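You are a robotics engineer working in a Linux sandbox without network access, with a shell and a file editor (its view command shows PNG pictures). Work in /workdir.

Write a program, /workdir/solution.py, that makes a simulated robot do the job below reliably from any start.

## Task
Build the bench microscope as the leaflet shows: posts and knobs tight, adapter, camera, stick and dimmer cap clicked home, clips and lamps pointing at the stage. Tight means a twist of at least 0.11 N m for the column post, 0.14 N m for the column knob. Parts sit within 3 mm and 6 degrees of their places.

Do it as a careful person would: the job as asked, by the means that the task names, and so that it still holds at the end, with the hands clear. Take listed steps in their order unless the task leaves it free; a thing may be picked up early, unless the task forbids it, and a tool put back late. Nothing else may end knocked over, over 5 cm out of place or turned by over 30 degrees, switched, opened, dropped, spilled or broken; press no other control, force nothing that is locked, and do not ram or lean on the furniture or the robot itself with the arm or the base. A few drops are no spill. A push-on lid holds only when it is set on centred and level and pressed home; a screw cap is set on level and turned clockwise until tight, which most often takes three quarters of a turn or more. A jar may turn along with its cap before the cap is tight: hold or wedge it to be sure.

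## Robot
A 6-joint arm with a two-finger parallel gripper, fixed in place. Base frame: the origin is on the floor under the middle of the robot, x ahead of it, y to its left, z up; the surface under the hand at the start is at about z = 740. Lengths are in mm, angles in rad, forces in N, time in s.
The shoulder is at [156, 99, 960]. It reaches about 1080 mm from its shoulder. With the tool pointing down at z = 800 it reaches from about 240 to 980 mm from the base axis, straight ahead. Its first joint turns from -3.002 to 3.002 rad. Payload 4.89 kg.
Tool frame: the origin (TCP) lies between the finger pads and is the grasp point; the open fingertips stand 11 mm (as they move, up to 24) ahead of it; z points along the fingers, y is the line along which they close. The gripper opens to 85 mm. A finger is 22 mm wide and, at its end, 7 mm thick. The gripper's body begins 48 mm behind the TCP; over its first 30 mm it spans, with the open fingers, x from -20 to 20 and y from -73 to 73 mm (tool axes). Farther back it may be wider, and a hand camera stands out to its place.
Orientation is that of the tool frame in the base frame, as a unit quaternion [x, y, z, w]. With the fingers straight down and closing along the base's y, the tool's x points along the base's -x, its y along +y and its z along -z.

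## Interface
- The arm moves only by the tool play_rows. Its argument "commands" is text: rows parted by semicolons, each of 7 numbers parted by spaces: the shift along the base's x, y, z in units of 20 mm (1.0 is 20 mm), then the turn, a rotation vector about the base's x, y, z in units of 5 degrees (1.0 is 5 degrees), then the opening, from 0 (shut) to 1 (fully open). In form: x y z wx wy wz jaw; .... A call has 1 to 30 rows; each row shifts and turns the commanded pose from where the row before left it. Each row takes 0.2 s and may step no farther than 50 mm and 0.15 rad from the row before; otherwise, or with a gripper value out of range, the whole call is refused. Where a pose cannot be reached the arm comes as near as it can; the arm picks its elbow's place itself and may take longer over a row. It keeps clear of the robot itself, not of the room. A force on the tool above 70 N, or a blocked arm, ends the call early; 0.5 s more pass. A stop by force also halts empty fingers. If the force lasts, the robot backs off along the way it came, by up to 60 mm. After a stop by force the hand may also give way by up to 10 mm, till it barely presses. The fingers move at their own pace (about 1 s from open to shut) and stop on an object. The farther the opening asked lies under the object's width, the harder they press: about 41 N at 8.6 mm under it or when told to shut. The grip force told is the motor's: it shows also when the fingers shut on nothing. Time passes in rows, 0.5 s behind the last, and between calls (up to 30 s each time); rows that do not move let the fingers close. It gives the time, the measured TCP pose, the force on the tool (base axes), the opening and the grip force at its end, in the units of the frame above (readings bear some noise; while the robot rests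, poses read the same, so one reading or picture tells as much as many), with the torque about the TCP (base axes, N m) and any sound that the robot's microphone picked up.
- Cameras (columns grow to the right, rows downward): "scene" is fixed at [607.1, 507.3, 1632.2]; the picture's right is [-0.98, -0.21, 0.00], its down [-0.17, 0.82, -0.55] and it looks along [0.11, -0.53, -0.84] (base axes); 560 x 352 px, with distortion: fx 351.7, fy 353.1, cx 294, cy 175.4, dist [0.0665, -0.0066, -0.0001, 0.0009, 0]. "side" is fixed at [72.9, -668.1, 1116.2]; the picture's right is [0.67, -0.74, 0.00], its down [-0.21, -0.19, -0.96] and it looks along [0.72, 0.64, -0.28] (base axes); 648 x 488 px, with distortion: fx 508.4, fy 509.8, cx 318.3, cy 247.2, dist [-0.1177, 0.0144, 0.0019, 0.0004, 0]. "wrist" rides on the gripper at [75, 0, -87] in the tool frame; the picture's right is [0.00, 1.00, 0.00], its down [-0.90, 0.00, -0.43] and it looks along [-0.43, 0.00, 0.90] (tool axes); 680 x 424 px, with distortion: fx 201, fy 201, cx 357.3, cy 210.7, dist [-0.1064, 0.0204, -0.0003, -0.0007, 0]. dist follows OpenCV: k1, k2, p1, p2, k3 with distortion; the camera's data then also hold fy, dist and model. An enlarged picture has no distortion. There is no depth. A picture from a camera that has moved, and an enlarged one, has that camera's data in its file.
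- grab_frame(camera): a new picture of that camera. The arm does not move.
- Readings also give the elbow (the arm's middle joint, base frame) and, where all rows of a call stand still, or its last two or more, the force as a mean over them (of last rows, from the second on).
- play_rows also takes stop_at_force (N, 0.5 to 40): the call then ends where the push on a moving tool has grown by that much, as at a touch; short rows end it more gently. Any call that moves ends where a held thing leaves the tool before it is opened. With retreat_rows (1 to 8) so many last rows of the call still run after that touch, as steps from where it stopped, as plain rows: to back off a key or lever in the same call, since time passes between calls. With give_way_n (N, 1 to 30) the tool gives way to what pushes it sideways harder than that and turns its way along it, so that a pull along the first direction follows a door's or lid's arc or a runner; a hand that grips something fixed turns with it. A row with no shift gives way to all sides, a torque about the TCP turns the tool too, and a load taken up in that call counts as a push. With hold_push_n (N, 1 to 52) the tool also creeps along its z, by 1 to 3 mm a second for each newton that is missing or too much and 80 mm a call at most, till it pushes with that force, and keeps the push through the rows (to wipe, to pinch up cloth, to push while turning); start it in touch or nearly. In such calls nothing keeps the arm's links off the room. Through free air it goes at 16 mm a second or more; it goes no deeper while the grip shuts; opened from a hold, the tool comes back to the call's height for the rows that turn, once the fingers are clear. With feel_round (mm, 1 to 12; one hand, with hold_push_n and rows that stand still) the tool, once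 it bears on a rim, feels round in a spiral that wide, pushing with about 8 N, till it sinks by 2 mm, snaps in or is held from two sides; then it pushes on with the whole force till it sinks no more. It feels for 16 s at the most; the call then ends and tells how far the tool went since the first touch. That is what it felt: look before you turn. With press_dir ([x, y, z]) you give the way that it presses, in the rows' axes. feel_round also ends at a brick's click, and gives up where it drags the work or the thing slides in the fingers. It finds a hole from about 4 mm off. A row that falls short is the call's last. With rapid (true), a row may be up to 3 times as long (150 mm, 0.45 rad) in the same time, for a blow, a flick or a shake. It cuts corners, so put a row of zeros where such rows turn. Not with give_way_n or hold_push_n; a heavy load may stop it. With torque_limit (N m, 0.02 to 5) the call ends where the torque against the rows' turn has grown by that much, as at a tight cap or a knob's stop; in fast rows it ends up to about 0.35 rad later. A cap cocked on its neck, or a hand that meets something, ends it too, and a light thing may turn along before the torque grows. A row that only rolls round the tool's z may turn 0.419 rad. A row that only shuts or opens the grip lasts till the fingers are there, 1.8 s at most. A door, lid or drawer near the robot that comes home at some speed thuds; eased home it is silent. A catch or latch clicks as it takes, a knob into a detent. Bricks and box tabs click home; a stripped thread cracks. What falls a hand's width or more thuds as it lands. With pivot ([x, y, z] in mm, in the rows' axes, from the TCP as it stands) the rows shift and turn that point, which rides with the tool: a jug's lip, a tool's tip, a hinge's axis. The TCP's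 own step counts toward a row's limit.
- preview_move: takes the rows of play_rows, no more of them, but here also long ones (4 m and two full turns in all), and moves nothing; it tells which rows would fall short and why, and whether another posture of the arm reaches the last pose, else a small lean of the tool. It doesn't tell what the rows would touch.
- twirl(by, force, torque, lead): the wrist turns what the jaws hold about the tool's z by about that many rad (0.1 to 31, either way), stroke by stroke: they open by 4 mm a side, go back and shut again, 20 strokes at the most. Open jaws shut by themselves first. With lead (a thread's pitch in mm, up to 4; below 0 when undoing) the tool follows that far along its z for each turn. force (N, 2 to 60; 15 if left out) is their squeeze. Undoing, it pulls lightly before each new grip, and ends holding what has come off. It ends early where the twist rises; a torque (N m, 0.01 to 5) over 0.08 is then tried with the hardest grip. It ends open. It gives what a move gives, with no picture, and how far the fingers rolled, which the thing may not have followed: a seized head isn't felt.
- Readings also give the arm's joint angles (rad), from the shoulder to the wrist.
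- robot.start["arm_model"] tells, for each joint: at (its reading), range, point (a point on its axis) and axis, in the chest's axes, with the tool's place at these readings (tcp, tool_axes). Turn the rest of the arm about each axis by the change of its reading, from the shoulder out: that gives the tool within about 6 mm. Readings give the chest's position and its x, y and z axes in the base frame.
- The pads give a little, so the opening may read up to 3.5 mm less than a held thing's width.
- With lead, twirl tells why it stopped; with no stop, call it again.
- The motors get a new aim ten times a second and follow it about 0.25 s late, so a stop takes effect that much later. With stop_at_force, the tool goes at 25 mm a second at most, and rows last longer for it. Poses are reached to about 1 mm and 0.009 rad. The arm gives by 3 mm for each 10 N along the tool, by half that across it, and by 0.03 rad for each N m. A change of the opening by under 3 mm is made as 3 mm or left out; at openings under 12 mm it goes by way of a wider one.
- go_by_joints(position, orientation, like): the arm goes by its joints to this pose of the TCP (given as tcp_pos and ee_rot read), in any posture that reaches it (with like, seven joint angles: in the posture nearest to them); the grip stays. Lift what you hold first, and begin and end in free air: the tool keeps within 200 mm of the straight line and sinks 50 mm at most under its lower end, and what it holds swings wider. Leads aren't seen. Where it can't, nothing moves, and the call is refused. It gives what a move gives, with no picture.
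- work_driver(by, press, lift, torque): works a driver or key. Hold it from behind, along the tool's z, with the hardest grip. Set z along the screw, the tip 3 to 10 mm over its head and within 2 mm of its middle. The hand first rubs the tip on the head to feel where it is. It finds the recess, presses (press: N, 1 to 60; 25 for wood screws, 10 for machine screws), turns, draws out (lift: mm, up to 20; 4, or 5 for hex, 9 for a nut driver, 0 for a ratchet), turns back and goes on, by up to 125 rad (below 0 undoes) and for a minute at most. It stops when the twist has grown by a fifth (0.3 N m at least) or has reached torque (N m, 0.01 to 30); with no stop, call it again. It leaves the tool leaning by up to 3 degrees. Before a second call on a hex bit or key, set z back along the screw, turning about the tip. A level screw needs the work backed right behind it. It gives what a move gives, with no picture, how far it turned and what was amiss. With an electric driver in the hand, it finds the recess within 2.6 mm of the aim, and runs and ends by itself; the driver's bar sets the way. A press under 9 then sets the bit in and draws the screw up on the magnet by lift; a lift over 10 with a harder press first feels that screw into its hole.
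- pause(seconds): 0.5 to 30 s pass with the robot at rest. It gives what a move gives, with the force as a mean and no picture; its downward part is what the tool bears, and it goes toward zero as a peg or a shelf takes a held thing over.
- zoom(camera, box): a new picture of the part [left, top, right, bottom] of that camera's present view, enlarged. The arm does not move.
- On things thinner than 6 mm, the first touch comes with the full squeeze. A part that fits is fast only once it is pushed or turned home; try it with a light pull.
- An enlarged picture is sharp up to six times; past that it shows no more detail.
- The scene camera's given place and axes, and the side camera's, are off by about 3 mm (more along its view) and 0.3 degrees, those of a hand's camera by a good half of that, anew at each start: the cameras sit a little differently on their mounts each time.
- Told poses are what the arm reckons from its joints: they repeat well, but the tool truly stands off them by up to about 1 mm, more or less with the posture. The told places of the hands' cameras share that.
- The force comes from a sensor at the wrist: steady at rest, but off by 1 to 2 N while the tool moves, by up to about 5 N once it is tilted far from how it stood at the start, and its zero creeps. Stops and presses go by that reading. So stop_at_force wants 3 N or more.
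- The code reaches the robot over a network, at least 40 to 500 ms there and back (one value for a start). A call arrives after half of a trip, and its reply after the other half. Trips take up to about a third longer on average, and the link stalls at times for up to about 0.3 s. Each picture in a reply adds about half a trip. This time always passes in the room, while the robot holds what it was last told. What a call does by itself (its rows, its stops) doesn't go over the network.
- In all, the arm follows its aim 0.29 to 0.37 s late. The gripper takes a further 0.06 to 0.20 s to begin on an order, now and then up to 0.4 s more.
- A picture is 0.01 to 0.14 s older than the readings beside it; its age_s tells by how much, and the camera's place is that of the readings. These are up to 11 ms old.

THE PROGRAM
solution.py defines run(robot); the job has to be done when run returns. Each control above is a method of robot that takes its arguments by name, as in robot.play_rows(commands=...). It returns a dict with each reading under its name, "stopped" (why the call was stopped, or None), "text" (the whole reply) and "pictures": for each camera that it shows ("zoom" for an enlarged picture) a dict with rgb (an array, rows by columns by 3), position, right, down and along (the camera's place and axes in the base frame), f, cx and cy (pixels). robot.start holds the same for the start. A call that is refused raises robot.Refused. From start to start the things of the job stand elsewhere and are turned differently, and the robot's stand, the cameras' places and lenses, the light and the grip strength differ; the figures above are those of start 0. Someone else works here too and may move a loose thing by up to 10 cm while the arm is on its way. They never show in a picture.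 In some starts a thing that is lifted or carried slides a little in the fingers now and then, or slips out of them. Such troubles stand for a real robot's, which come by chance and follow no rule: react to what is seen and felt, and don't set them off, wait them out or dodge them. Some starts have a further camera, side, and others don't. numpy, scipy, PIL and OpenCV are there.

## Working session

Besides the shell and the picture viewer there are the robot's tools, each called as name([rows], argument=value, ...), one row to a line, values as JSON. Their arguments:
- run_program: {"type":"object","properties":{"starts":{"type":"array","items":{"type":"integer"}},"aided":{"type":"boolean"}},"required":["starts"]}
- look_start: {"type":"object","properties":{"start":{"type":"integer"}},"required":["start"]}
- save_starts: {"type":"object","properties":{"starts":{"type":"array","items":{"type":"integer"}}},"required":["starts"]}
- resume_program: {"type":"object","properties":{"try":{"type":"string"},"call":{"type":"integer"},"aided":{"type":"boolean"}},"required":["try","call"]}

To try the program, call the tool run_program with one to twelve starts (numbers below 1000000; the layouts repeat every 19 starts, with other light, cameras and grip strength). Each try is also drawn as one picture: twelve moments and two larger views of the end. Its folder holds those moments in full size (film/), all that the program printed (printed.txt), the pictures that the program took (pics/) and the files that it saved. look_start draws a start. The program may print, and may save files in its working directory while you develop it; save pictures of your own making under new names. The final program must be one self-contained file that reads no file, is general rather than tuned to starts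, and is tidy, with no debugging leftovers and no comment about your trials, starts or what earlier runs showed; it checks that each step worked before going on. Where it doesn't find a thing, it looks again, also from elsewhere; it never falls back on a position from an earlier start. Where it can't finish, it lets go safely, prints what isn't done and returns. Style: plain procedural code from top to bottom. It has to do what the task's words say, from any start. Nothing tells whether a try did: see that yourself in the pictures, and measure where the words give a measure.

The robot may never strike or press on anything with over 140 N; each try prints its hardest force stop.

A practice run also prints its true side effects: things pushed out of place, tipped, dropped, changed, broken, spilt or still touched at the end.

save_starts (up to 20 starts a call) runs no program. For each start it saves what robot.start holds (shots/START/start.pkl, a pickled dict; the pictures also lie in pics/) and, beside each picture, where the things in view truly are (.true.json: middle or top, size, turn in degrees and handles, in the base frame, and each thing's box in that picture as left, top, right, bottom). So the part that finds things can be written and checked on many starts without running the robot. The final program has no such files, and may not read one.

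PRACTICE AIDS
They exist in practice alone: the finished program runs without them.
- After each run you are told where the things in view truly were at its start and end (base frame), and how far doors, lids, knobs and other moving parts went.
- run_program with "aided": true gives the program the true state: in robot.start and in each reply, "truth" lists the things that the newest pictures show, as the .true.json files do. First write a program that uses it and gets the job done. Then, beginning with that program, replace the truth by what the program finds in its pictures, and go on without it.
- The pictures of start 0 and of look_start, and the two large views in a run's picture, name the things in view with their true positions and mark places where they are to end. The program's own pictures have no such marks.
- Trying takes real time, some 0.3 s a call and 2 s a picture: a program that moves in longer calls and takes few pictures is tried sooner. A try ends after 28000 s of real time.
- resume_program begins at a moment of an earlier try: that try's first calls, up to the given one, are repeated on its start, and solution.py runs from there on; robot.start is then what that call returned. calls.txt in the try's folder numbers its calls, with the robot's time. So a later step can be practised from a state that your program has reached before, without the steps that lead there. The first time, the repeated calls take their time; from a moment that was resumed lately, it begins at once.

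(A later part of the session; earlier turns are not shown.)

```bash
sed -n 1395,1740p /workdir/solution.py
```

```text
        job.stale = True
    return None


# ---------------------------------------------------------------- planning grasps

FAIR_GRASP = 14


def holds_of(kind):
    """Each way in which the hand can stand to one of the part's grips; a plumb one is from straight above the upright part."""
    holds = []
    for number, grip in enumerate(kind.grips):
        for side, closing in enumerate(grip.axes):
            for lean in np.arange(0, 360, 7.5 if kind.radius < 30 and kind.period else 15):
                along = turn(closing, lean) @ (X if closing[2] ** 2 == 1 else unit(closing[2] * closing - Z))
                holds.append(Record(grip=grip, lean=lean, plumb=along[2] < -0.9999, key=(number, lean, side if kind.period else 0),
                                    pose=pose(grip.touch.mean(0), np.stack([np.cross(closing, along), closing, along], 1))))
    return holds


def pad_gap(x, z):
    """How far points are outside the outline of a finger whose tip is at z = 0."""
    return np.maximum(np.maximum(np.abs(x) - 11, z), 0.7 * (np.abs(x) - 8 + z))


def pinches(kind, hold):
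    """Offsets of the hand within a hold at which the pads bear on the part, and how poor each grip is."""
    if hold.key not in kind.pinches:
        back, width = inverse(hold.pose), hold.grip.width
        touch, body = apply(back, hold.grip.touch[::1 + 2 * (len(hold.grip.touch) > 300)]), apply(back, kind.points)
        reach, first, last = touch[:, 0].max() + 9, touch[:, 2].min(), touch[:, 2].max()
        xs = np.arange(-9, 10) * max(1.25, reach / 9)
        zs = np.arange(first + 3, min(last + 14, first + 60), max(1.25, (last - first) / 30))
        x, z = (values.reshape(-1, 1) for values in np.meshgrid(xs, zs))
        depth = -pad_gap(touch[:, 0] - x, touch[:, 2] - z)
        bears = (depth > 1) & (z - touch[:, 2] < 36)
        share = bears / np.maximum(bears.sum(1, keepdims=True), 1)
        centre = share @ touch
        extent = np.sqrt(np.maximum(share @ np.sum(touch ** 2, 1) - np.sum(centre ** 2, 1), 0))
        proud = body[np.abs(body[:, 1]) > width / 2 + 0.7]
        proud = spread(proud, min(len(proud), 400))
        gap = np.min(pad_gap(proud[:, 0] - x, proud[:, 2] - z), axis=1, initial=20)
        to_palm = np.min(np.where(np.abs(body[::6, 0] - x) < 22, body[::6, 2] - z + fingertip(width) + 47, 99), axis=1)
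        cost = (6 / (extent + 1) + 9 / (np.maximum(depth.max(1), 0) + 1) + 2 / np.maximum(gap, 1) + hold.grip.risk
                + np.linalg.norm(apply(back, kind.weight) - centre, axis=1) / 50
                + np.abs(centre[:, 0] - x[:, 0]) / 12 + np.maximum(z[:, 0] - centre[:, 2] - 15, 0) / 6)
        good = (bears.sum(1) >= 4) & (gap > 1) & (to_palm > 6)
        kind.pinches[hold.key] = np.hstack([x, 0 * x, z - fingertip(width)])[good], cost[good]
    return kind.pinches[hold.key]


def awkwardness(job, tools, lift=70):
    """What it costs to have the tool at these poses; infinite where it leans too far or cannot reach them from a height."""
    tilt, slant = angle_between(tools[..., :3, 2], -Z), np.degrees(np.arcsin(np.abs(tools[..., 2, 1]).clip(0, 1)))
    cost = np.full(tilt.shape, np.inf)
    likely = (tilt < 62) & (slant < 33) & (tools[..., 2, :3] @ vec(96, 0, -83) > 0)
    if likely.any():
        joints, reached = joints_for(job.arm, tools[likely])
        reached &= joints_for(job.arm, shifted(tools[likely], lift * Z))[1]
        cost[likely] = np.where(reached, (tilt[likely] / 45) ** 2 + (slant[likely] / 18) ** 2 + 0.12 * np.abs(joints[:, 5]), np.inf)
    failures = sum((np.linalg.norm(tools[..., :3, 3] - failed[:3, 3], axis=-1) < 35)
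                   & (np.sum(tools[..., :3, :3] * failed[:3, :3], (-1, -2)) > 2.85) for failed in job.failures)
    blocked = sum((np.linalg.norm(tools[..., :3, 3] - apply(failed, 20 * Z), axis=-1) < 12)
                  & (np.abs(tools[..., :3, 1] @ failed[:3, 1]) > 0.9) for failed in job.failures)
    return cost + 3.0 * failures ** 2 + 1.5 * blocked ** 2


def blindness(job, kind, hold):
    """What it costs that a held part would hide its own foot from the wrist camera."""
    foot = spread(kind.points[kind.points[:, 2] < 2 * kind.middle[2] * 0.35], 40)
    eye = apply(hold.pose, job.mount[:3, 3] - 15 * Z)
    return 2.5 * max(1 - np.mean(~hidden(kind.solids, foot, eye)) / 0.25, 0)


def fit_hand(job, layers, kind, place, grasp, width, twirls=False):
    """The cost and the opening at which the hand can come down round a part, or leave it without catching it; else None."""
    tools = place @ grasp @ pose(rotation=turn(Z, np.arange(0, 360, 30 if twirls else 360)))
    above, fits = apply(inverse(place), 1e6 * Z), []
    if not joints_for(job.arm, tools[0])[1] or headroom(job, layers, link_points(job, tools[0]))[-1] < 0:
        return None
    for gap, penalty in ((5, 0), (3, 0.7), (9, 0.5), (18, 1))[:1 if twirls else 4]:
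        opening = min(round(width + 2 * gap), 85)
        cost = crowding(job, layers, apply(tools, np.vstack([hand_points(opening), hand_points(round(width))]))).max()
        if cost < np.inf and not hidden(kind.solids, apply(grasp, hand_points(opening)), above, 1).any():
            grazes = hidden(kind.solids, apply(grasp, hand_points(opening)), above, min(gap - 1, 4)).any()
            fits.append((cost + penalty + 3 * grazes, opening))
            if not grazes:
                break
    return min(fits, default=None)


def swivel_angles(job, tool, yaw):
    """Steps by which the hand turns through an angle about the vertical, the way round that the wrist allows."""
    if abs(joints_for(job.arm, tool)[0][5] - math.radians(yaw)) > job.arm.ranges[5, 1]:
        yaw -= math.copysign(360, yaw)
    return np.linspace(0, yaw, math.ceil(abs(yaw) / 6) + 1)


def swivel_cost(job, layers, place, target, grasp, width):
    """What it costs to turn a part where it stands; infinite if the hand would brush something on the way."""
    angles = swivel_angles(job, place @ grasp, wrapped(heading(target[:3, 0]) - heading(place[:3, 0])))
    return crowding(job, layers, apply(place @ pose(rotation=turn(Z, angles)) @ grasp, hand_points(round(width)))).max()


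def crowding_table(job, layers, places, costs, grasps, width, spent):
    """What it costs, at each of a part's places, to have the hand at each of some grasps that differ by shifts.

    spent is what each grasp has cost so far; places that cannot compete are left at infinity.
    """
    table, hand = np.full((len(places), len(grasps)), np.inf), hand_points(round(width + 6), True)
    for k in np.argsort(costs)[:70]:
        if costs[k] + spent.min() >= np.min(table + spent) + 1:
            break
        points, origins = hand @ (places[k] @ grasps[0])[:3, :3].T, apply(places[k], grasps[:, :3, 3])
        lowest = points[np.argsort(points[:, 2])[:12]]
        live = np.flatnonzero(np.isfinite(spent) & (headroom(job, layers, origins[:, None] + lowest)[:, 0] > 0.8))
        live = live[np.argsort(spent[live])[:150]]
        if len(live) and headroom(job, layers, link_points(job, places[k] @ grasps[live[0]]))[-1] > 0:
            table[k, live] = costs[k] + crowding(job, layers, origins[live, None] + points)
    return table


def plan_move(job, thing, places, targets, step=None, in_place=False):
    """The best grasp with which to take a part from one of some places to one of some targets, or None."""
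    kind, layers = thing.kind, room(job, thing)
    holds = [hold for hold in holds_of(kind) if hold.plumb or not in_place]
    frames, costs = np.array([hold.pose for hold in holds]), np.full((2, 1, len(holds)), np.inf).tolist()
    usable, lifts = np.arange(len(holds)), (70, 70 + (step.mouth if step else 0))
    for end in sorted((0, 1), key=lambda end: len((places, targets)[end].poses)):
        choice, costs[end] = (places, targets)[end], np.full((len((places, targets)[end].poses), len(holds)), np.inf)
        costs[end][:, usable] = choice.costs[:, None] + awkwardness(job, choice.poses[:, None] @ frames[usable], lifts[end])
        usable = np.flatnonzero(np.isfinite(costs[end]).any(0))
    screws = bool(step and step.twist)
    costs[0] += [3 * (screws and not hold.plumb) for hold in holds]
    if step and step.swivels:
        costs[0][:, usable] += [blindness(job, kind, holds[k]) for k in usable]
    bounds, best, tried = costs[0].min(0) + costs[1].min(0), None, set()
    for k in np.argsort(bounds):
        hold, limit = holds[k], best.cost if best else np.inf
        if bounds[k] + 2 >= limit or len(tried) > (60 if best else 400):
            break
        offsets, pinching = pinches(kind, hold)
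        grasps, twirls = hold.pose @ pose(offsets), screws and hold.plumb
        spent, tables = np.where(twirls & (np.abs(offsets[:, 0]) > 0.1), np.inf, pinching), []
        for choice, cost in zip((places, targets), costs):
            if np.any(spent + (bounds[k] if not tables else cost[:, k].min()) < limit):
                tried.add(k)
                tables.append(crowding_table(job, layers, choice.poses, cost[:, k], grasps, hold.grip.width, spent))
                spent = spent + tables[-1].min(0)
        for _ in range(12 * (len(tables) == 2)):
            totals = pinching + tables[0].min(0) + tables[1].min(0)
            i = np.argmin(totals)
            if totals[i] >= limit:
                break
            a, b = tables[0][:, i].argmin(), tables[1][:, i].argmin()
            taking = fit_hand(job, layers, kind, places.poses[a], grasps[i], hold.grip.width)
            leaving = taking and fit_hand(job, layers, kind, targets.poses[b], grasps[i], hold.grip.width, twirls)
            turning = in_place and swivel_cost(job, layers, places.poses[a], targets.poses[b], grasps[i], hold.grip.width)
            if not leaving or turning == np.inf:
                tables[bool(taking)][b if taking else a, i] = np.inf
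                continue
            total = pinching[i] + costs[0][a, k] + costs[1][b, k] + taking[0] + leaving[0] + turning
            if total < limit:
                best = Record(cost=total, place=places.poses[a], target=targets.poses[b], grasp=grasps[i], hold=hold,
                              opening=taking[1], release=leaving[1], onward=50)
            break
    return best


def plan_detour(job, step, thing):
    """A move to a free spot, if possible to one from which the part is easy to take into its place; or None."""
    kind, here, lying = thing.kind, choice_of(levelled(thing.kind, thing.pose)), -thing.pose[2, :3]
    asides = [(down, plan_move(job, thing, here, spun(kind, waiting_poses(job, thing, 2, [down])))) for down in waiting_downs(kind)]
    asides = [(down, plan) for down, plan in asides if plan]
    if not asides:
        return plan_move(job, thing, here, spun(kind, waiting_poses(job, thing, 2, [lying])))
    spots, plans = waiting_poses(job, thing, 7, [down for down, _ in asides]), []
    for _ in range(8):
        onward = plan_move(job, thing, spots, goal_poses(job, step), step)
        if onward is None:
            break
        plan = plan_move(job, thing, here, spun(kind, choice_of(onward.place)))
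        if plan:
            plan.onward = onward.cost
            plans.append(plan)
            if plan.cost < max(FAIR_GRASP, onward.cost):
                break
        alike = (spots.poses[:, :3, 2] @ onward.place[:3, 2] > 0.9) & (spots.poses[:, 2, :3] @ onward.place[2, :3] > 0.9)
        spots.costs = np.where(alike, np.inf, spots.costs)
    if plans:
        return min(plans, key=lambda plan: plan.cost + plan.onward)
    return min(asides, key=lambda aside: aside[1].cost + 8 * (aside[0] @ lying > 0.9))[1]


def levelled(kind, place):
    """A part's pose; a round one is turned about its axis until its y is level."""
    axis = place[:3, 2]
    if kind.period:
        return place
    level = unit(np.cross(axis, Z)) if abs(axis[2]) < 0.995 else unit(np.cross(axis, X))
    return pose(place[:3, 3], np.stack([np.cross(level, axis), level, axis], 1))


def choice_of(poses, costs=0.0):
    """Poses to choose from, each at a cost."""
    poses = np.reshape(poses, (-1, 4, 4))
    return Record(poses=poses, costs=np.zeros(len(poses)) + costs)


def spun(kind, choice):
    """A choice of poses, widened by every turn of a round part about its axis."""
    spins = pose(rotation=turn(Z, np.arange(0, 360, 360 if kind.period else 15)))
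    return choice_of(choice.poses[:, None] @ spins, np.repeat(choice.costs, len(spins)))


def goal_poses(job, step):
    """The poses at which a part may go into its place; one that swivels can be turned later."""
    kind = step.kind
    yaws = np.arange(0, 360, 15 if step.swivels else kind.period or 15)
    poses = goal_of(job, step) @ pose(rotation=turn(Z, yaws))
    if kind.reversible:
        poses, yaws = np.vstack([poses, poses @ pose(2 * kind.middle, turn(X, 180))]), np.tile(yaws, 2)
    return choice_of(poses, 3.0 * step.swivels * (yaws > 0))


def waiting_downs(kind):
    """The directions of a part that may point down while it waits to be taken anew: a side or a broad foot."""
    stands = np.ptp(kind.corners[kind.corners[:, 2] < 0.1, :2], axis=0).min() > 0.32 * kind.weight[2]
    return [down for down in kind.rests if abs(down[2]) < 0.5][:2] + [-Z] * int(stands)


def waiting_poses(job, thing, count=2, downs=None):
    """Poses of a part on some free spots, with one of the directions down."""
    kind = thing.kind
    rotations = np.array([levelled(kind, pose(rotation=rotation))[:3, :3]
                          for down in downs or waiting_downs(kind) for rotation in resting(kind, down, 20)])
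    places = -(rotations @ kind.middle) * (1, 1, 0) - np.outer((kind.corners @ rotations[:, 2].T).min(0), Z)
    spots = free_spots(job, room(job, thing), count, kind.radius)
    costs = spots[:, 3:] + angle_between(rotations[:, :, 2], Z) / 60
    return choice_of(pose(spots[:, None, :3] + places, rotations), costs.ravel())


# ---------------------------------------------------------------- the leaflet

def leaflet(kinds):
    """The steps in order. Each part goes at a place on another, which it first meets at the height of the mouth."""
    steps = []

    def add(name, on, at, mouth, yaw=0, twist=0, clicks=False, swivels=False, sag=0):
        steps.append(Record(kind=kinds[name], on=kinds[on], at=at, mouth=mouth, yaw=yaw, twist=twist, clicks=clicks,
                            swivels=swivels, sag=sag, part=None, fast=False, done=False))

    add('dimmer cap', 'base', SHAFT, 10, clicks=True)
    add('stage plate', 'base', STAGE, 2)
    for at in CLIP_HOLES:
        add('stage clip', 'base', at - 10 * Z, 10, heading(STAGE - at), swivels=True)
    for at in STUDS:
        add('column post', 'base', at, 12, twist=0.16)
    for at in STUDS:
        add('spacer tube', 'base', at, 93)
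    for at in LAMP_HOLES:
        add('side lamp', 'base', at - 11 * Z, 11, heading(STAGE - at), swivels=True)
    add('lens arm', 'base', sum(STUDS) / 2 + 74 * Z, 19, sag=4)
    for at in STUDS:
        add('column knob', 'base', at + 94 * Z, 11, twist=0.2)
    add('ring light', 'lens arm', ARM_RING, 20)
    add('zoom lens', 'ring light', -13 * Z, 45)
    add('adapter', 'zoom lens', 77 * Z, 10, clicks=True)
    add('camera', 'adapter', 14.6 * Z, 7, clicks=True)
    add('monitor', 'lens arm', ARM_SLOT, 14)
    add('stick', 'camera', 35.2 * Z, 6.5, clicks=True)
    return steps


def work_order(steps):
    """The steps, with second looks at the parts that sit loosely: before the lens arm covers them, and at the end."""
    names = [step.kind.name for step in steps]
    arm, swivelling = names.index('lens arm'), [step for step in steps if step.swivels]
    return steps[:arm] + swivelling[:-1] + steps[arm:] + swivelling + [steps[names.index('monitor')]]


def support_of(job, step):
    return next(thing for thing in job.things if thing.kind is step.on)


def goal_of(job, step):
    support = support_of(job, step)
    bearing = heading((support if support.kind.period else job.base).pose[:3, 0])
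    return pose(apply(support.pose, step.at), turn(Z, bearing + step.yaw))


def misfit(job, step, place):
    """How far a pose is from the step's goal: sideways (beyond a socket's play) and upward in mm, in tilt and in turn."""
    off = inverse(goal_of(job, step)) @ place
    if step.kind.reversible and off[2, 2] < 0:
        off = off @ pose(2 * step.kind.middle, turn(X, 180))
    yaw = wrapped(heading(off[:3, 0]), step.kind.period) if step.kind.period else 0
    aside = max(np.linalg.norm(off[:2, 3]) - 2 * (step.mouth > 5), 0)
    return aside, off[2, 3], angle_between(off[:3, 2], Z), yaw


def engaged(job, step, place):
    """Whether a part at this pose has entered its place."""
    aside, up, tilt, yaw = misfit(job, step, place)
    return aside < 3 and -3 < up < max(step.mouth - 2, 1.5) and tilt < 9 + step.sag and (step.swivels or abs(yaw) < 9)


def at_home(job, step, place, slack):
    """Whether a part at this pose is in its place, within a share of what is allowed."""
    aside, up, tilt, yaw = misfit(job, step, place)
    if step.twist or step.clicks:
        return step.fast and aside < 6 and abs(up) < 4.5 and tilt < 20
    return math.hypot(aside, up) < 3 * slack and abs(yaw) < 6 * slack and tilt < 4.5 + step.sag


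# ---------------------------------------------------------------- handling parts

ATTEMPTS = 20
BEARING_NOTHING = ('stage clip', 'side lamp', 'dimmer cap', 'monitor')


def pick(job, thing, plan):
    """Takes hold of a part, after a last look that it is still there."""
    hover(job, plan.place @ plan.grasp)
    view = picture_of(job, middle_of(thing), 1.2 * thing.kind.radius)
    seen = refine(job, thing.kind, plan.place, [view], others_than(job, thing), (2, 1.5, 1, 0.7), vec(0.8, 0.8, 0.2, 0.5, 0.5, 1))
    if seen.shown > 0.3 and seen.quality < 0.5 * thing.belief:
        job.stale = True
        raise Mishap(f'the {thing.kind.name} is no longer where it was')
    tool = seen.pose @ plan.grasp
    job.failures.append(tool)
    set_jaw(job, plan.opening)
    if not come_down(job, tool, 8) or lower(job, tool, (0, 2)) > 2:
        job.stale = True
        raise Mishap(f'something is in the way of the fingers at the {thing.kind.name}')
    error = apply(inverse(job.tool), tool[:3, 3]) * (1, 0, 1)
    set_jaw(job, 0)
    if not max(0.3, plan.hold.grip.width - 4) < job.width < plan.hold.grip.width + 2:
        job.stale = True
        set_jaw(job, plan.opening)
        raise Mishap(f'the fingers did not close on the {thing.kind.name}')
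    job.failures.pop()
    job.things.remove(thing)
    job.held, thing.grip, thing.pinch = thing, shifted(inverse(plan.grasp), error), plan.hold.grip
    thing.down, thing.slid = -job.tool[2, :3], False
```

```bash
sed -n 1740,2056p /workdir/solution.py
```

```text
    thing.down, thing.slid = -job.tool[2, :3], False


def between_pads(job, places):
    """Whether the pads would still bear on the held part if it were at these poses."""
    pinched = job.held.pinch.touch if abs(job.width - job.held.pinch.width) < 4 else job.held.kind.points
    touch = apply(inverse(job.tool) @ places, spread(pinched, 100))
    return pad_gap(touch[..., 0], touch[..., 2] - fingertip(job.width)).min(-1) < 0.5


def slipped_fits(job, view, doubt):
    """Fits of the held part, in a view of it, as it would sit after sliding, swinging or rolling in the fingers."""
    thing, kind, axes = job.held, job.held.kind, job.tool[:3, :3]
    slides = pose(np.vstack([np.outer(np.arange(-6, 40, 1.5), unit(down * (1, 0, 1))) for down in (thing.down, -axes[2])]))
    swings = pose(12 * Z, turn(Y, np.arange(-30, 31, 2.5))) @ pose(-12 * Z)
    about = pose(thing.pinch.touch.mean(0))
    rolls = about @ pose(rotation=turn(thing.pinch.rolls, np.arange(-15, 16, 3) if job.step.swivels else [0])) @ inverse(about)
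    slid = job.tool @ slides @ thing.grip
    swung = (job.tool @ swings[:, None, None] @ slides[:, None] @ thing.grip @ rolls).reshape(-1, 4, 4)
    slid, swung = slid[between_pads(job, slid)], swung[between_pads(job, swung)]
    prepare(view, [])
    swung, fits = swung[np.argsort(-rate(job, kind, swung, [view], 1.2))[:60]], []
    for trials, swing, likelihood in ((distinct(kind, slid, 2.5, 40), 0.6, 1.03), (distinct(kind, swung, 2.5, 4), 3, 1)):
        for trial in trials:
            fit = refine(job, kind, trial, [view], [], (2, 1.2, 0.8, 0.6), doubt + vec(1, 0.3, 1.5, 0.4, swing, 0.4), axes)
            fit.merit = likelihood * fit.edges * (0.6 + 0.4 * fit.colour) * min(fit.shown / 0.3, 1)
            fits.append(fit)
    return [fit for fit in fits if between_pads(job, fit.pose)]


def check_grip(job):
    """Looks how the part sits in the fingers; tells whether it has slipped."""
    thing = job.held
    kind, place, sway = thing.kind, job.tool @ thing.grip, job.step.swivels * vec(0, 0.4, 0, 1.2, 0.5, 1.2)
    view = picture_of(job, apply(place, kind.middle), kind.radius + 12)
    fit = refine(job, kind, place, [view], [], (1.5, 1.2, 0.8, 0.6), vec(0.4, 0.2, 0.4, 0.3, 1, 0.3) + sway, job.tool[:3, :3])
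    slipped = max(slipped_fits(job, view, sway), key=lambda other: other.merit, default=fit)
    has_slipped = slipped.quality > max(1.15 * fit.quality + 0.04, min(1.4 * fit.quality, 0.55))
    thing.grip, thing.slid = inverse(job.tool) @ (slipped if has_slipped else fit).pose, thing.slid or has_slipped
    return thing.slid


def choose_place(job, plan, targets):
    """After a slip: points the plan at a target that the part can reach as it now sits; tells whether there is one."""
    thing, layers = job.held, room(job)
    totals = targets.costs + awkwardness(job, targets.poses @ inverse(thing.grip))
    for t in np.argsort(totals)[:min(np.isfinite(totals).sum(), 60)]:
        leaving = fit_hand(job, layers, thing.kind, targets.poses[t], inverse(thing.grip), job.width + 1)
        if leaving:
            plan.target, plan.release = targets.poses[t], leaving[1]
            return True
    return False


def carry(job, plan, targets, height):
    """Lifts the held part and brings it to a height over its target, watching how it sits."""
    for _ in range(4):
        rise(job)
        if check_grip(job):
            if not choose_place(job, plan, choice_of([plan.target, *targets.poses], np.r_[-1, targets.costs])):
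                raise Mishap(f'the {job.held.kind.name} has slid too far in the fingers')
            job.held.slid = False
        hover(job, plan.target @ inverse(job.held.grip))
        free = come_down(job, plan.target @ inverse(job.held.grip), height)
        if not check_grip(job) and free:
            return
    job.failures.append(job.tool)
    job.stale = True
    raise Mishap(f'the {job.held.kind.name} cannot be brought to its place')


def sighted(job, step, target):
    """The target, corrected by a look at what the part goes on, taken as the arm now stands."""
    support, held = support_of(job, step), Record(kind=job.held.kind, pose=job.tool @ job.held.grip)
    view = picture_of(job, apply(support.pose, step.at) + min(step.mouth, 20) * Z, 70 if support.kind.radius > 60 else 35)
    seen = refine(job, support.kind, support.pose, [view], others_than(job, support) + [held], (2, 1.5, 1, 0.7),
                  vec(0.8, 0.8, 0.15, 0.05, 0.05, 0.1))
    if seen.edges < 0.25 and seen.shown > 0.15 and len(job.failures) < 2:
        job.failures.append(job.tool)
        job.stale = True
        raise Mishap(f'the {support.kind.name} is no longer where it was')
    return seen.pose @ inverse(support.pose) @ target if seen.edges > 0.3 else target


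def push(job, tool, force):
    """Presses down with a force and eases off again; returns how far the hand then is over a pose."""
    free = job.force[2]
    play(job, [job.aim] * 4, hold_push_n=force, press_dir=[0, 0, -1])
    left = job.tool[2, 3] - tool[2, 3]
    for _ in range(3):
        if job.force[2] > free + 3.5:
            play(job, [shifted(job.aim, 0.38 * (job.force[2] - free) * Z)])
            job.aim = job.tool
    return left


def peck(job, tool, rim, entered):
    """Lifts the held part off the rim and sets it down again at places round about, until it goes in deep enough."""
    near, far = turn(Z, [0, 180, 60, 240, 120, 300]) @ (1.4 * X), turn(Z, np.arange(15, 1815, 150)) @ (2.7 * X)
    for aside in [*near, *far]:
        job.aim, over = job.tool, shifted(tool, aside + (rim + 2.5) * Z)
        down = line(over, shifted(tool, aside + min(entered - 1, rim - 4) * Z), 0.9)
        play(job, [shifted(job.aim, (over - job.aim)[2, 3] * Z), over, over, *down], stop_at_force=7)
        if job.tool[2, 3] - tool[2, 3] < min(entered + 1, rim - 1.5):
            return True
    return False


def sink(job, step, tool):
    """Lets the held part down into its place, with a push where it stops short; tells whether it is safe to let go."""
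    enough = 4.5 if step.twist else -3 if step.clicks else 1.2
    entered = max(step.mouth - 5, 0.68 * step.mouth)
    job.clicked = False
    left = lower(job, tool, (max(step.mouth - 5, 4), 1.2), (4, 3), (-1, 1))
    if left > enough:
        left = push(job, tool, 9)
    if entered < left < step.mouth + 4 and peck(job, tool, left, entered):
        left = lower(job, tool, (4, 2), (-1, 1))
    for force in (20, 28) if step.clicks else (18,):
        if enough < left < entered + 1 and not job.clicked:
            left = push(job, tool, force)
    step.fast = step.clicks and job.clicked
    safe = entered if step.clicks else max((0.55 if step.twist else 0.45) * step.mouth, 1.4)
    return step.fast or -4 < left < safe and np.linalg.norm(job.tool[:2, 3] - tool[:2, 3]) < 4.5


def screw_home(job, step):
    """Turns the held part until it is tight; tells whether it is."""
    for _ in range(3):
        reply = job.robot.twirl(by=30, torque=step.twist, lead=1)
        note(job, reply)
        job.aim, job.jaw = job.tool, job.width
        if reply['stopped']:
            return 'torque asked for' in reply['text']
    return False


def press_home(job, step, thing):
    """Presses on a push-fit part that is in its place with the shut fingertips, until it clicks."""
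    top = vec(*middle_of(thing)[:2], apply(thing.pose, thing.kind.corners)[:, 2].max())
    tools = pose(top + fingertip(0) * Z, turn(Z, np.arange(-90, 91, 30)) @ DOWN)
    tool = tools[np.argmin(awkwardness(job, tools) + crowding(job, room(job, thing), apply(tools, hand_points(0))))]
    hover(job, tool, 0)
    set_jaw(job, 0)
    if not come_down(job, tool, 5) or abs(lower(job, tool, (-4, 1.2))) > 3:
        raise Mishap(f'the fingertips do not find the top of the {thing.kind.name}')
    job.clicked = False
    for force in (32, 42, 52):
        if not job.clicked:
            push(job, tool, force)
    step.fast = job.clicked or job.tool[2, 3] - tool[2, 3] + misfit(job, step, thing.pose)[1] < 1
    rise(job)


def release(job, place, opening):
    """Opens the fingers, notes where the part was left and draws back."""
    thing, job.held = job.held, None
    thing.pose = place
    job.things.append(thing)
    if job.jaw < opening:
        set_jaw(job, opening)
    go(job, line(job.aim, shifted(job.aim, 12 * Z), 6))
    rise(job)


def finish(job, step, plan):
    """Lets go of a part that has entered its place; one that screws on is first made tight, if it is held from above."""
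    place, grip = job.tool @ job.held.grip, job.held.grip
    if step.twist and angle_between(grip[:3, 2], -Z) < 3 and np.linalg.norm(grip[:2, 3]) < 1.5:
        step.fast = screw_home(job, step)
    release(job, pose(plan.target[:3, 3], place[:3, :3]), plan.release)


def install(job, step, plan):
    """Sets the held part, which hovers over its place, into it; where it does not enter, looks at it anew."""
    for _ in range(3):
        tool = sighted(job, step, plan.target) @ inverse(job.held.grip)
        steer(job, tool, step.mouth + 10, step.mouth + 3)
        if sink(job, step, tool):
            return finish(job, step, plan)
        carry(job, plan, goal_poses(job, step), step.mouth + 18)
    job.failures.append(tool)
    raise Mishap(f'the {step.kind.name} does not go in')


def set_down(job, plan):
    lower(job, plan.target @ inverse(job.held.grip), (6, 4.5), (-4, 1.2))
    release(job, job.tool @ job.held.grip, plan.release)


def move(job, step, thing):
    """Takes a loose part into its place or, if no one grasp does that well, to where it is better to take."""
    targets = goal_poses(job, step)
    plan = direct = plan_move(job, thing, choice_of(levelled(thing.kind, thing.pose)), targets, step)
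    if direct is None or direct.cost > FAIR_GRASP + 2:
        detour = plan_detour(job, step, thing)
        if direct is None or detour and max(detour.cost, detour.onward) < direct.cost - 2:
            plan, targets = detour, spun(thing.kind, waiting_poses(job, thing))
    if plan is None:
        job.failures.append(thing.pose)
        job.mirages += [thing] * int(thing.belief < 0.45)
        job.stale = True
        raise Mishap(f'there is no room to take the {thing.kind.name}')
    pick(job, thing, plan)
    carry(job, plan, targets, step.mouth * (plan is direct) + 18)
    install(job, step, plan) if plan is direct else set_down(job, plan)


def adjust(job, step, thing):
    """Takes a part that has entered its place from above, sets it straight, turns it right and brings it home."""
    place, waist = levelled(thing.kind, thing.pose), step.mouth / 2 * Z
    yaw, straighten = -misfit(job, step, place)[3] * step.swivels, rotation_onto(place[:3, 2], Z)
    target = nudged(place, 0, turn(Z, yaw) @ straighten, waist)
    target[2, 3] = goal_of(job, step)[2, 3]
    plan = plan_move(job, thing, choice_of(place), choice_of(target), step, in_place=True)
    if plan is None:
        raise Mishap(f'there is no room to take the {thing.kind.name} from above')
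    pick(job, thing, plan)
    start, pivot = job.aim, pose(apply(job.aim @ thing.grip, waist))
    go(job, pivot @ line(np.eye(4), pose(0.5 * Z, straighten), 1, 0.04) @ inverse(pivot) @ start)
    path = pivot @ pose(rotation=turn(Z, swivel_angles(job, start, yaw))) @ inverse(pivot) @ job.aim
    if yaw and play(job, path, torque_limit=0.3):
        job.failures.append(start)
        go(job, path[:np.argmax(np.sum(path[:, :3, :3] * job.tool[:3, :3], (1, 2))) + 1][::-1])
    sink(job, step, target @ inverse(thing.grip))
    finish(job, step, plan)


def let_go(job):
    """After a mishap: sets down what is still held and gets clear."""
    try:
        if job.held:
            rise(job)
            check_grip(job)
            kind, plan = job.held.kind, Record(release=min(job.width + 10, 85))
            if not choose_place(job, plan, spun(kind, waiting_poses(job, job.held))):
                place = job.tool @ job.held.grip
                foot = vec(*apply(place, kind.weight)[:2], apply(place, kind.corners)[:, 2].min())
                plan.target = shifted(place, free_spots(job, room(job), 1, kind.radius)[0, :3] - foot)
            hover(job, plan.target @ inverse(job.held.grip))
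            come_down(job, plan.target @ inverse(job.held.grip), 18)
            set_down(job, plan)
    except (Mishap, job.robot.Refused):
        if job.held:
            job.held, job.stale = None, True
            lower(job, shifted(job.aim, -300 * Z), (0, 3))
            set_jaw(job, min(job.width + 10, 85))
    play(job, line(job.aim, raised(job, job.aim, job.aim[2, 3] + max(lift_needed(job, job.aim, round(job.jaw)), 5)), 10))


def complete(job, step):
    """Works at a step until the part is seen to be home; tells whether it is."""
    just_seen = [job.base, *[other.part for other in job.steps if other.done][-1:]]
    thing, slack, pressed = step.part, 0.9 if step.done else 0.65, False
    job.step, job.failures, step.done = step, [], False
    for _ in range(ATTEMPTS):
        try:
            if support_of(job, step) not in just_seen:
                just_seen.append(support_of(job, step))
                inspect(job, just_seen[-1], 2)
            thing = locate(job, step, thing)
            if thing is None:
                return False
            if at_home(job, step, thing.pose, slack):
                step.part, step.done = thing, True
                return True
            step.fast = False
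            if not engaged(job, step, thing.pose) or step.mouth < 5 or pressed:
                move(job, step, thing)
                pressed = False
            elif step.clicks:
                press_home(job, step, thing)
                pressed = True
            else:
                slack = 0.9
                adjust(job, step, thing)
        except (Mishap, job.robot.Refused) as trouble:
            print(f'{step.kind.name}: {trouble}; trying again')
            just_seen = [job.base]
            let_go(job)
    return False


def learn_bench(job):
    """Finds the base plate, the mat and the parts, looking again from elsewhere if need be; tells whether it has."""
    for attempt in range(3):
        try:
            learn_base(job, attempt)
            learn_mat(job, attempt)
            take_stock(job)
            return True
        except (Mishap, job.robot.Refused) as trouble:
            print(f'bench: {trouble}; trying again')
            let_go(job)
    return False


def begin(robot):
    start, kinds = robot.start, catalogue()
    job = Record(robot=robot, arm=read_arm(start), lens=start['pictures']['wrist'], kinds=kinds, steps=leaflet(kinds), step=None,
                 random=np.random.default_rng(0), mount_error=np.eye(4), table=TABLE_GUESS, slabs=[], things=[], views=[],
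                 mirages=[], failures=[], leaflet=pose(1e4 * X), holders=None, held=None, jaw=85, clicked=False, stale=False, room=None,
                 map_middle=vec(650, 0), floor=np.full((2 * MAP_HALF).astype(int), TABLE_GUESS + 130, np.float32))
    note(job, start)
    job.aim, job.mount = job.tool, inverse(job.tool) @ camera_pose(job.lens)
    return job


def run(robot):
    job = begin(robot)
    if learn_bench(job):
        for step in work_order(job.steps):
            if not complete(job, step) and step.kind.name not in BEARING_NOTHING:
                break
    let_go(job)
    missing = [step.kind.name for step in job.steps if not step.done]
    print('Not done: ' + ', '.join(missing) if missing else 'The microscope is built.')
```

```bash
cd /workdir/dev; python -c "import black" 2>&1 | tail -1; awk 'length($0)>120 {print FILENAME":"FNR": "$0}' [0-9][0-9]_*.py
```

```text
ModuleNotFoundError: No module named 'black'
30_parts.py:37:     """Where a part can be pinched along one axis: on a rectangle halfway between its faces, or on a line that it may roll about."""
30_parts.py:42:     return Record(width=width, axes=np.array([axis, -axis]), touch=touch, rolls=unit(side) * (len(sides) == 1), risk=risk)
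30_parts.py:83:     return kind_of(solids, 0, 360, [flats(Y, 32, (-58, 0, 0), 24 * X, 20 * Z), flats(X, 34, (0, -46, 0), 28 * Y, 20 * Z)],
30_parts.py:135:         'leaflet': kind_of([solid('any', vec(*[(x, y, z) for x, z in ((0, 0), (60, 108), (150, 0)) for y in (-210, 210)]))], 0),
30_parts.py:151:         'zoom lens': kind_of([lathe('black', [(42, 46.4), (42, 74.3), (39, 75.8)]), lathe('black', [(28, 0), (32, 2), (32, 46.4)]),
30_parts.py:163:                                 disc('any', 7, 0 * Z)], 0, 0, [barrel(28, 12, 22), barrel(20, 0, 12), ends(23.7, 20)], (0, 0, 14),
30_parts.py:165:         'stick': kind_of([block('green', (-4, 4), (-8.5, 8.5), (10, 36), 2.5), block('metal', (-2.25, 2.25), (-6, 6), (0, 10))],
30_parts.py:166:                          0, 180, [flats(X, 8, (0, -6, 15), 12 * Y, 21 * Z), flats(Y, 17, (-2, 0, 15), 4 * X, 21 * Z), ends(36, 6)],
30_parts.py:171:         'column post': kind_of([lathe('metal', [(16, 0), (16, 91.5), (13, 93)]), lathe('metal', [(6, 93), (6, 103.5), (3, 105)]),
30_parts.py:192:         link = [(x, side * y, z) for x, y, z in ((14, inner + 1, tip - 42), (12, inner + 15, tip - 37), (9, inner + 32, tip - 49),
30_parts.py:195:     palm = [(sx * x, sy * y, z) for x, y, z in ((12, 18, -47), (19, 38, -72), (20, 42, -100)) for sx in (-1, 1) for sy in (-1, 1)]
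30_parts.py:197:                      block('black', (-56, -30), (-16, 16), (-124, -83)), block('black', (37, 96), (-16, 16), (-127, -83))]
35_vision.py:76:     """Maps what things cover in a view, and the distance to edges that neither they nor what lies under them account for."""
35_vision.py:104:         kind.sights[side, stride] = np.vstack([points.T, np.ones(len(points))]).astype(np.float32), skin[:, 6].astype(int)
35_vision.py:122:             edge, skin = cells(view, cols[:, :count], rows[:, :count]), cells(view, cols[:, 2 * count:], rows[:, 2 * count:])
35_vision.py:177: def refine(job, kind, start, views, others, reaches=(3, 2, 1.2, 0.8, 0.6), doubt=LOOSE, axes=np.eye(3), calibrate=False):
35_vision.py:207:             change = np.linalg.solve(slopes.T @ (slopes * weight[:, None]) + prior, slopes.T @ (weight * misses) - prior @ state)
35_vision.py:228:     slopes = np.hstack([outward, np.cross(points - apply(place, kind.middle), outward), -across, -np.cross(seen, across)])
36_search.py:13:     """How far points are behind the foot of the leaflet, which leans back at the far side of the mat; 0 if they are not."""
36_search.py:23:     xs, ys = np.meshgrid(np.arange(-half_x, half_x + 0.1, spacing), np.arange(-half_y, half_y + 0.1, spacing), indexing='ij')
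36_search.py:103:     guesses = [] if any(belief(job, fit, others) > 0.55 for fit in fits) else first_guesses(job, kind, patch, views, effort)
36_search.py:107:         fits += [refine(job, kind, place, views, others) for place in distinct(kind, poses[ratings > 0.7 * ratings[0]], 4, 6)]
36_search.py:127:     """A fit's quality, lessened if little of it was seen, if it does not rest on anything or if it has misled before."""
36_search.py:133:                 return fit.quality * min(fit.shown / 0.5, 1) * (1 if engaged(job, step, fit.pose) else 0.8 * 0.85 ** misled)
40_arm.py:29:     elbow = np.arccos(np.clip((out ** 2 + up ** 2 - arm.upper ** 2 - arm.fore ** 2) / (2 * arm.upper * arm.fore), -1, 1))
45_room.py:32:             heights = cv2.dilate(heights, cv2.getStructuringElement(cv2.MORPH_RECT if margin % 2 else cv2.MORPH_CROSS, (3, 3)))
45_room.py:69:     # The leaflet is too like the table to be told by colour; next to it cloth is heaped steeply, and beyond comes the wall.
45_room.py:112:     costs = 8 / np.maximum(spare + 6, 1) + np.maximum(-spare, 0) + np.abs(np.linalg.norm(points[..., :2], axis=-1) - 660) / 600
50_move.py:22:         rows = np.column_stack([np.diff(poses[:, :3, 3], axis=0) / 20, np.degrees(turns) / 5, np.full(len(turns), job.jaw / 85)])
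50_move.py:23:         stopped = note(job, job.robot.play_rows(commands='; '.join(' '.join(f'{v:.4f}' for v in row) for row in rows), **options))
50_move.py:101:     """Comes down over a pose by stages, each taking out the error that the last has left; tells whether the way was free."""
50_move.py:104:         if play(job, line(job.aim, shifted(tool, min(height, job.aim[2, 3] - tool[2, 3]) * Z), 4.5, 0.03), stop_at_force=4.5):
55_look.py:47:         covered = [hidden(other.kind.solids, apply(inverse(other.pose), marks), apply(inverse(other.pose), eye)) for other in near]
55_look.py:82:             base.pose = pose(middle_of(base) * (1, 1, 0) + (job.table + BASE_OVER_TABLE) * Z, turn(Z, heading(base.pose[:3, 0])))
55_look.py:89:     fits = [refine(job, job.base.kind, job.base.pose @ pose(rotation=turn(Z, yaw)), views, [], (8, 6, 4, 3, 2, 1.2, 0.8, 0.6),
55_look.py:135:     starts, flat = pose(grid(-BASE_OVER_MAT * Z, 30 + 30 * attempt, 30 + 60 * attempt, 30)), vec(20, 20, 0.01, 0.01, 0.01, 3)
55_look.py:145:     fits = [refine(job, job.kinds['leaflet'], start, job.views, [], (20, 12, 8, 4, 2, 1), 1.5 * flat) for start in starts]
55_look.py:159:             job.things = [thing for thing in job.things if thing in fixed or thing.kind is not kind or thing.belief > 0.5]
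55_look.py:242:     """A part for the step, freshly seen: one that has fallen on the base plate, else the wanted one if it gave no trouble."""
55_look.py:244:         trouble = sum(np.linalg.norm(failed[:3, 3] - middle_of(thing)) < thing.kind.radius + 20 for failed in job.failures)
60_grasp.py:7:     """Each way in which the hand can stand to one of the part's grips; a plumb one is from straight above the upright part."""
60_grasp.py:13:                 holds.append(Record(grip=grip, lean=lean, plumb=along[2] < -0.9999, key=(number, lean, side if kind.period else 0),
60_grasp.py:14:                                     pose=pose(grip.touch.mean(0), np.stack([np.cross(closing, along), closing, along], 1))))
60_grasp.py:50:     """What it costs to have the tool at these poses; infinite where it leans too far or cannot reach them from a height."""
60_grasp.py:57:         cost[likely] = np.where(reached, (tilt[likely] / 45) ** 2 + (slant[likely] / 18) ** 2 + 0.12 * np.abs(joints[:, 5]), np.inf)
60_grasp.py:73:     """The cost and the opening at which the hand can come down round a part, or leave it without catching it; else None."""
60_grasp.py:128:         costs[end][:, usable] = choice.costs[:, None] + awkwardness(job, choice.poses[:, None] @ frames[usable], lifts[end])
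60_grasp.py:155:             turning = in_place and swivel_cost(job, layers, places.poses[a], targets.poses[b], grasps[i], hold.grip.width)
60_grasp.py:170:     asides = [(down, plan_move(job, thing, here, spun(kind, waiting_poses(job, thing, 2, [down])))) for down in waiting_downs(kind)]
60_grasp.py:185:         alike = (spots.poses[:, :3, 2] @ onward.place[:3, 2] > 0.9) & (spots.poses[:, 2, :3] @ onward.place[2, :3] > 0.9)
70_work.py:51:     """How far a pose is from the step's goal: sideways (beyond a socket's play) and upward in mm, in tilt and in turn."""
70_work.py:84:     seen = refine(job, thing.kind, plan.place, [view], others_than(job, thing), (2, 1.5, 1, 0.7), vec(0.8, 0.8, 0.2, 0.5, 0.5, 1))
70_work.py:116:     slides = pose(np.vstack([np.outer(np.arange(-6, 40, 1.5), unit(down * (1, 0, 1))) for down in (thing.down, -axes[2])]))
70_work.py:119:     rolls = about @ pose(rotation=turn(thing.pinch.rolls, np.arange(-15, 16, 3) if job.step.swivels else [0])) @ inverse(about)
70_work.py:125:     for trials, swing, likelihood in ((distinct(kind, slid, 2.5, 40), 0.6, 1.03), (distinct(kind, swung, 2.5, 4), 3, 1)):
70_work.py:127:             fit = refine(job, kind, trial, [view], [], (2, 1.2, 0.8, 0.6), doubt + vec(1, 0.3, 1.5, 0.4, swing, 0.4), axes)
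70_work.py:138:     fit = refine(job, kind, place, [view], [], (1.5, 1.2, 0.8, 0.6), vec(0.4, 0.2, 0.4, 0.3, 1, 0.3) + sway, job.tool[:3, :3])
70_work.py:177:     view = picture_of(job, apply(support.pose, step.at) + min(step.mouth, 20) * Z, 70 if support.kind.radius > 60 else 35)
70_work.py:269:     """Lets go of a part that has entered its place; one that screws on is first made tight, if it is held from above."""
70_work.py:350:     play(job, line(job.aim, raised(job, job.aim, job.aim[2, 3] + max(lift_needed(job, job.aim, round(job.jaw)), 5)), 10))
70_work.py:402:     job = Record(robot=robot, arm=read_arm(start), lens=start['pictures']['wrist'], kinds=kinds, steps=leaflet(kinds), step=None,
70_work.py:403:                  random=np.random.default_rng(0), mount_error=np.eye(4), table=TABLE_GUESS, slabs=[], things=[], views=[],
70_work.py:404:                  mirages=[], failures=[], leaflet=pose(1e4 * X), holders=None, held=None, jaw=85, clicked=False, stale=False, room=None,
```

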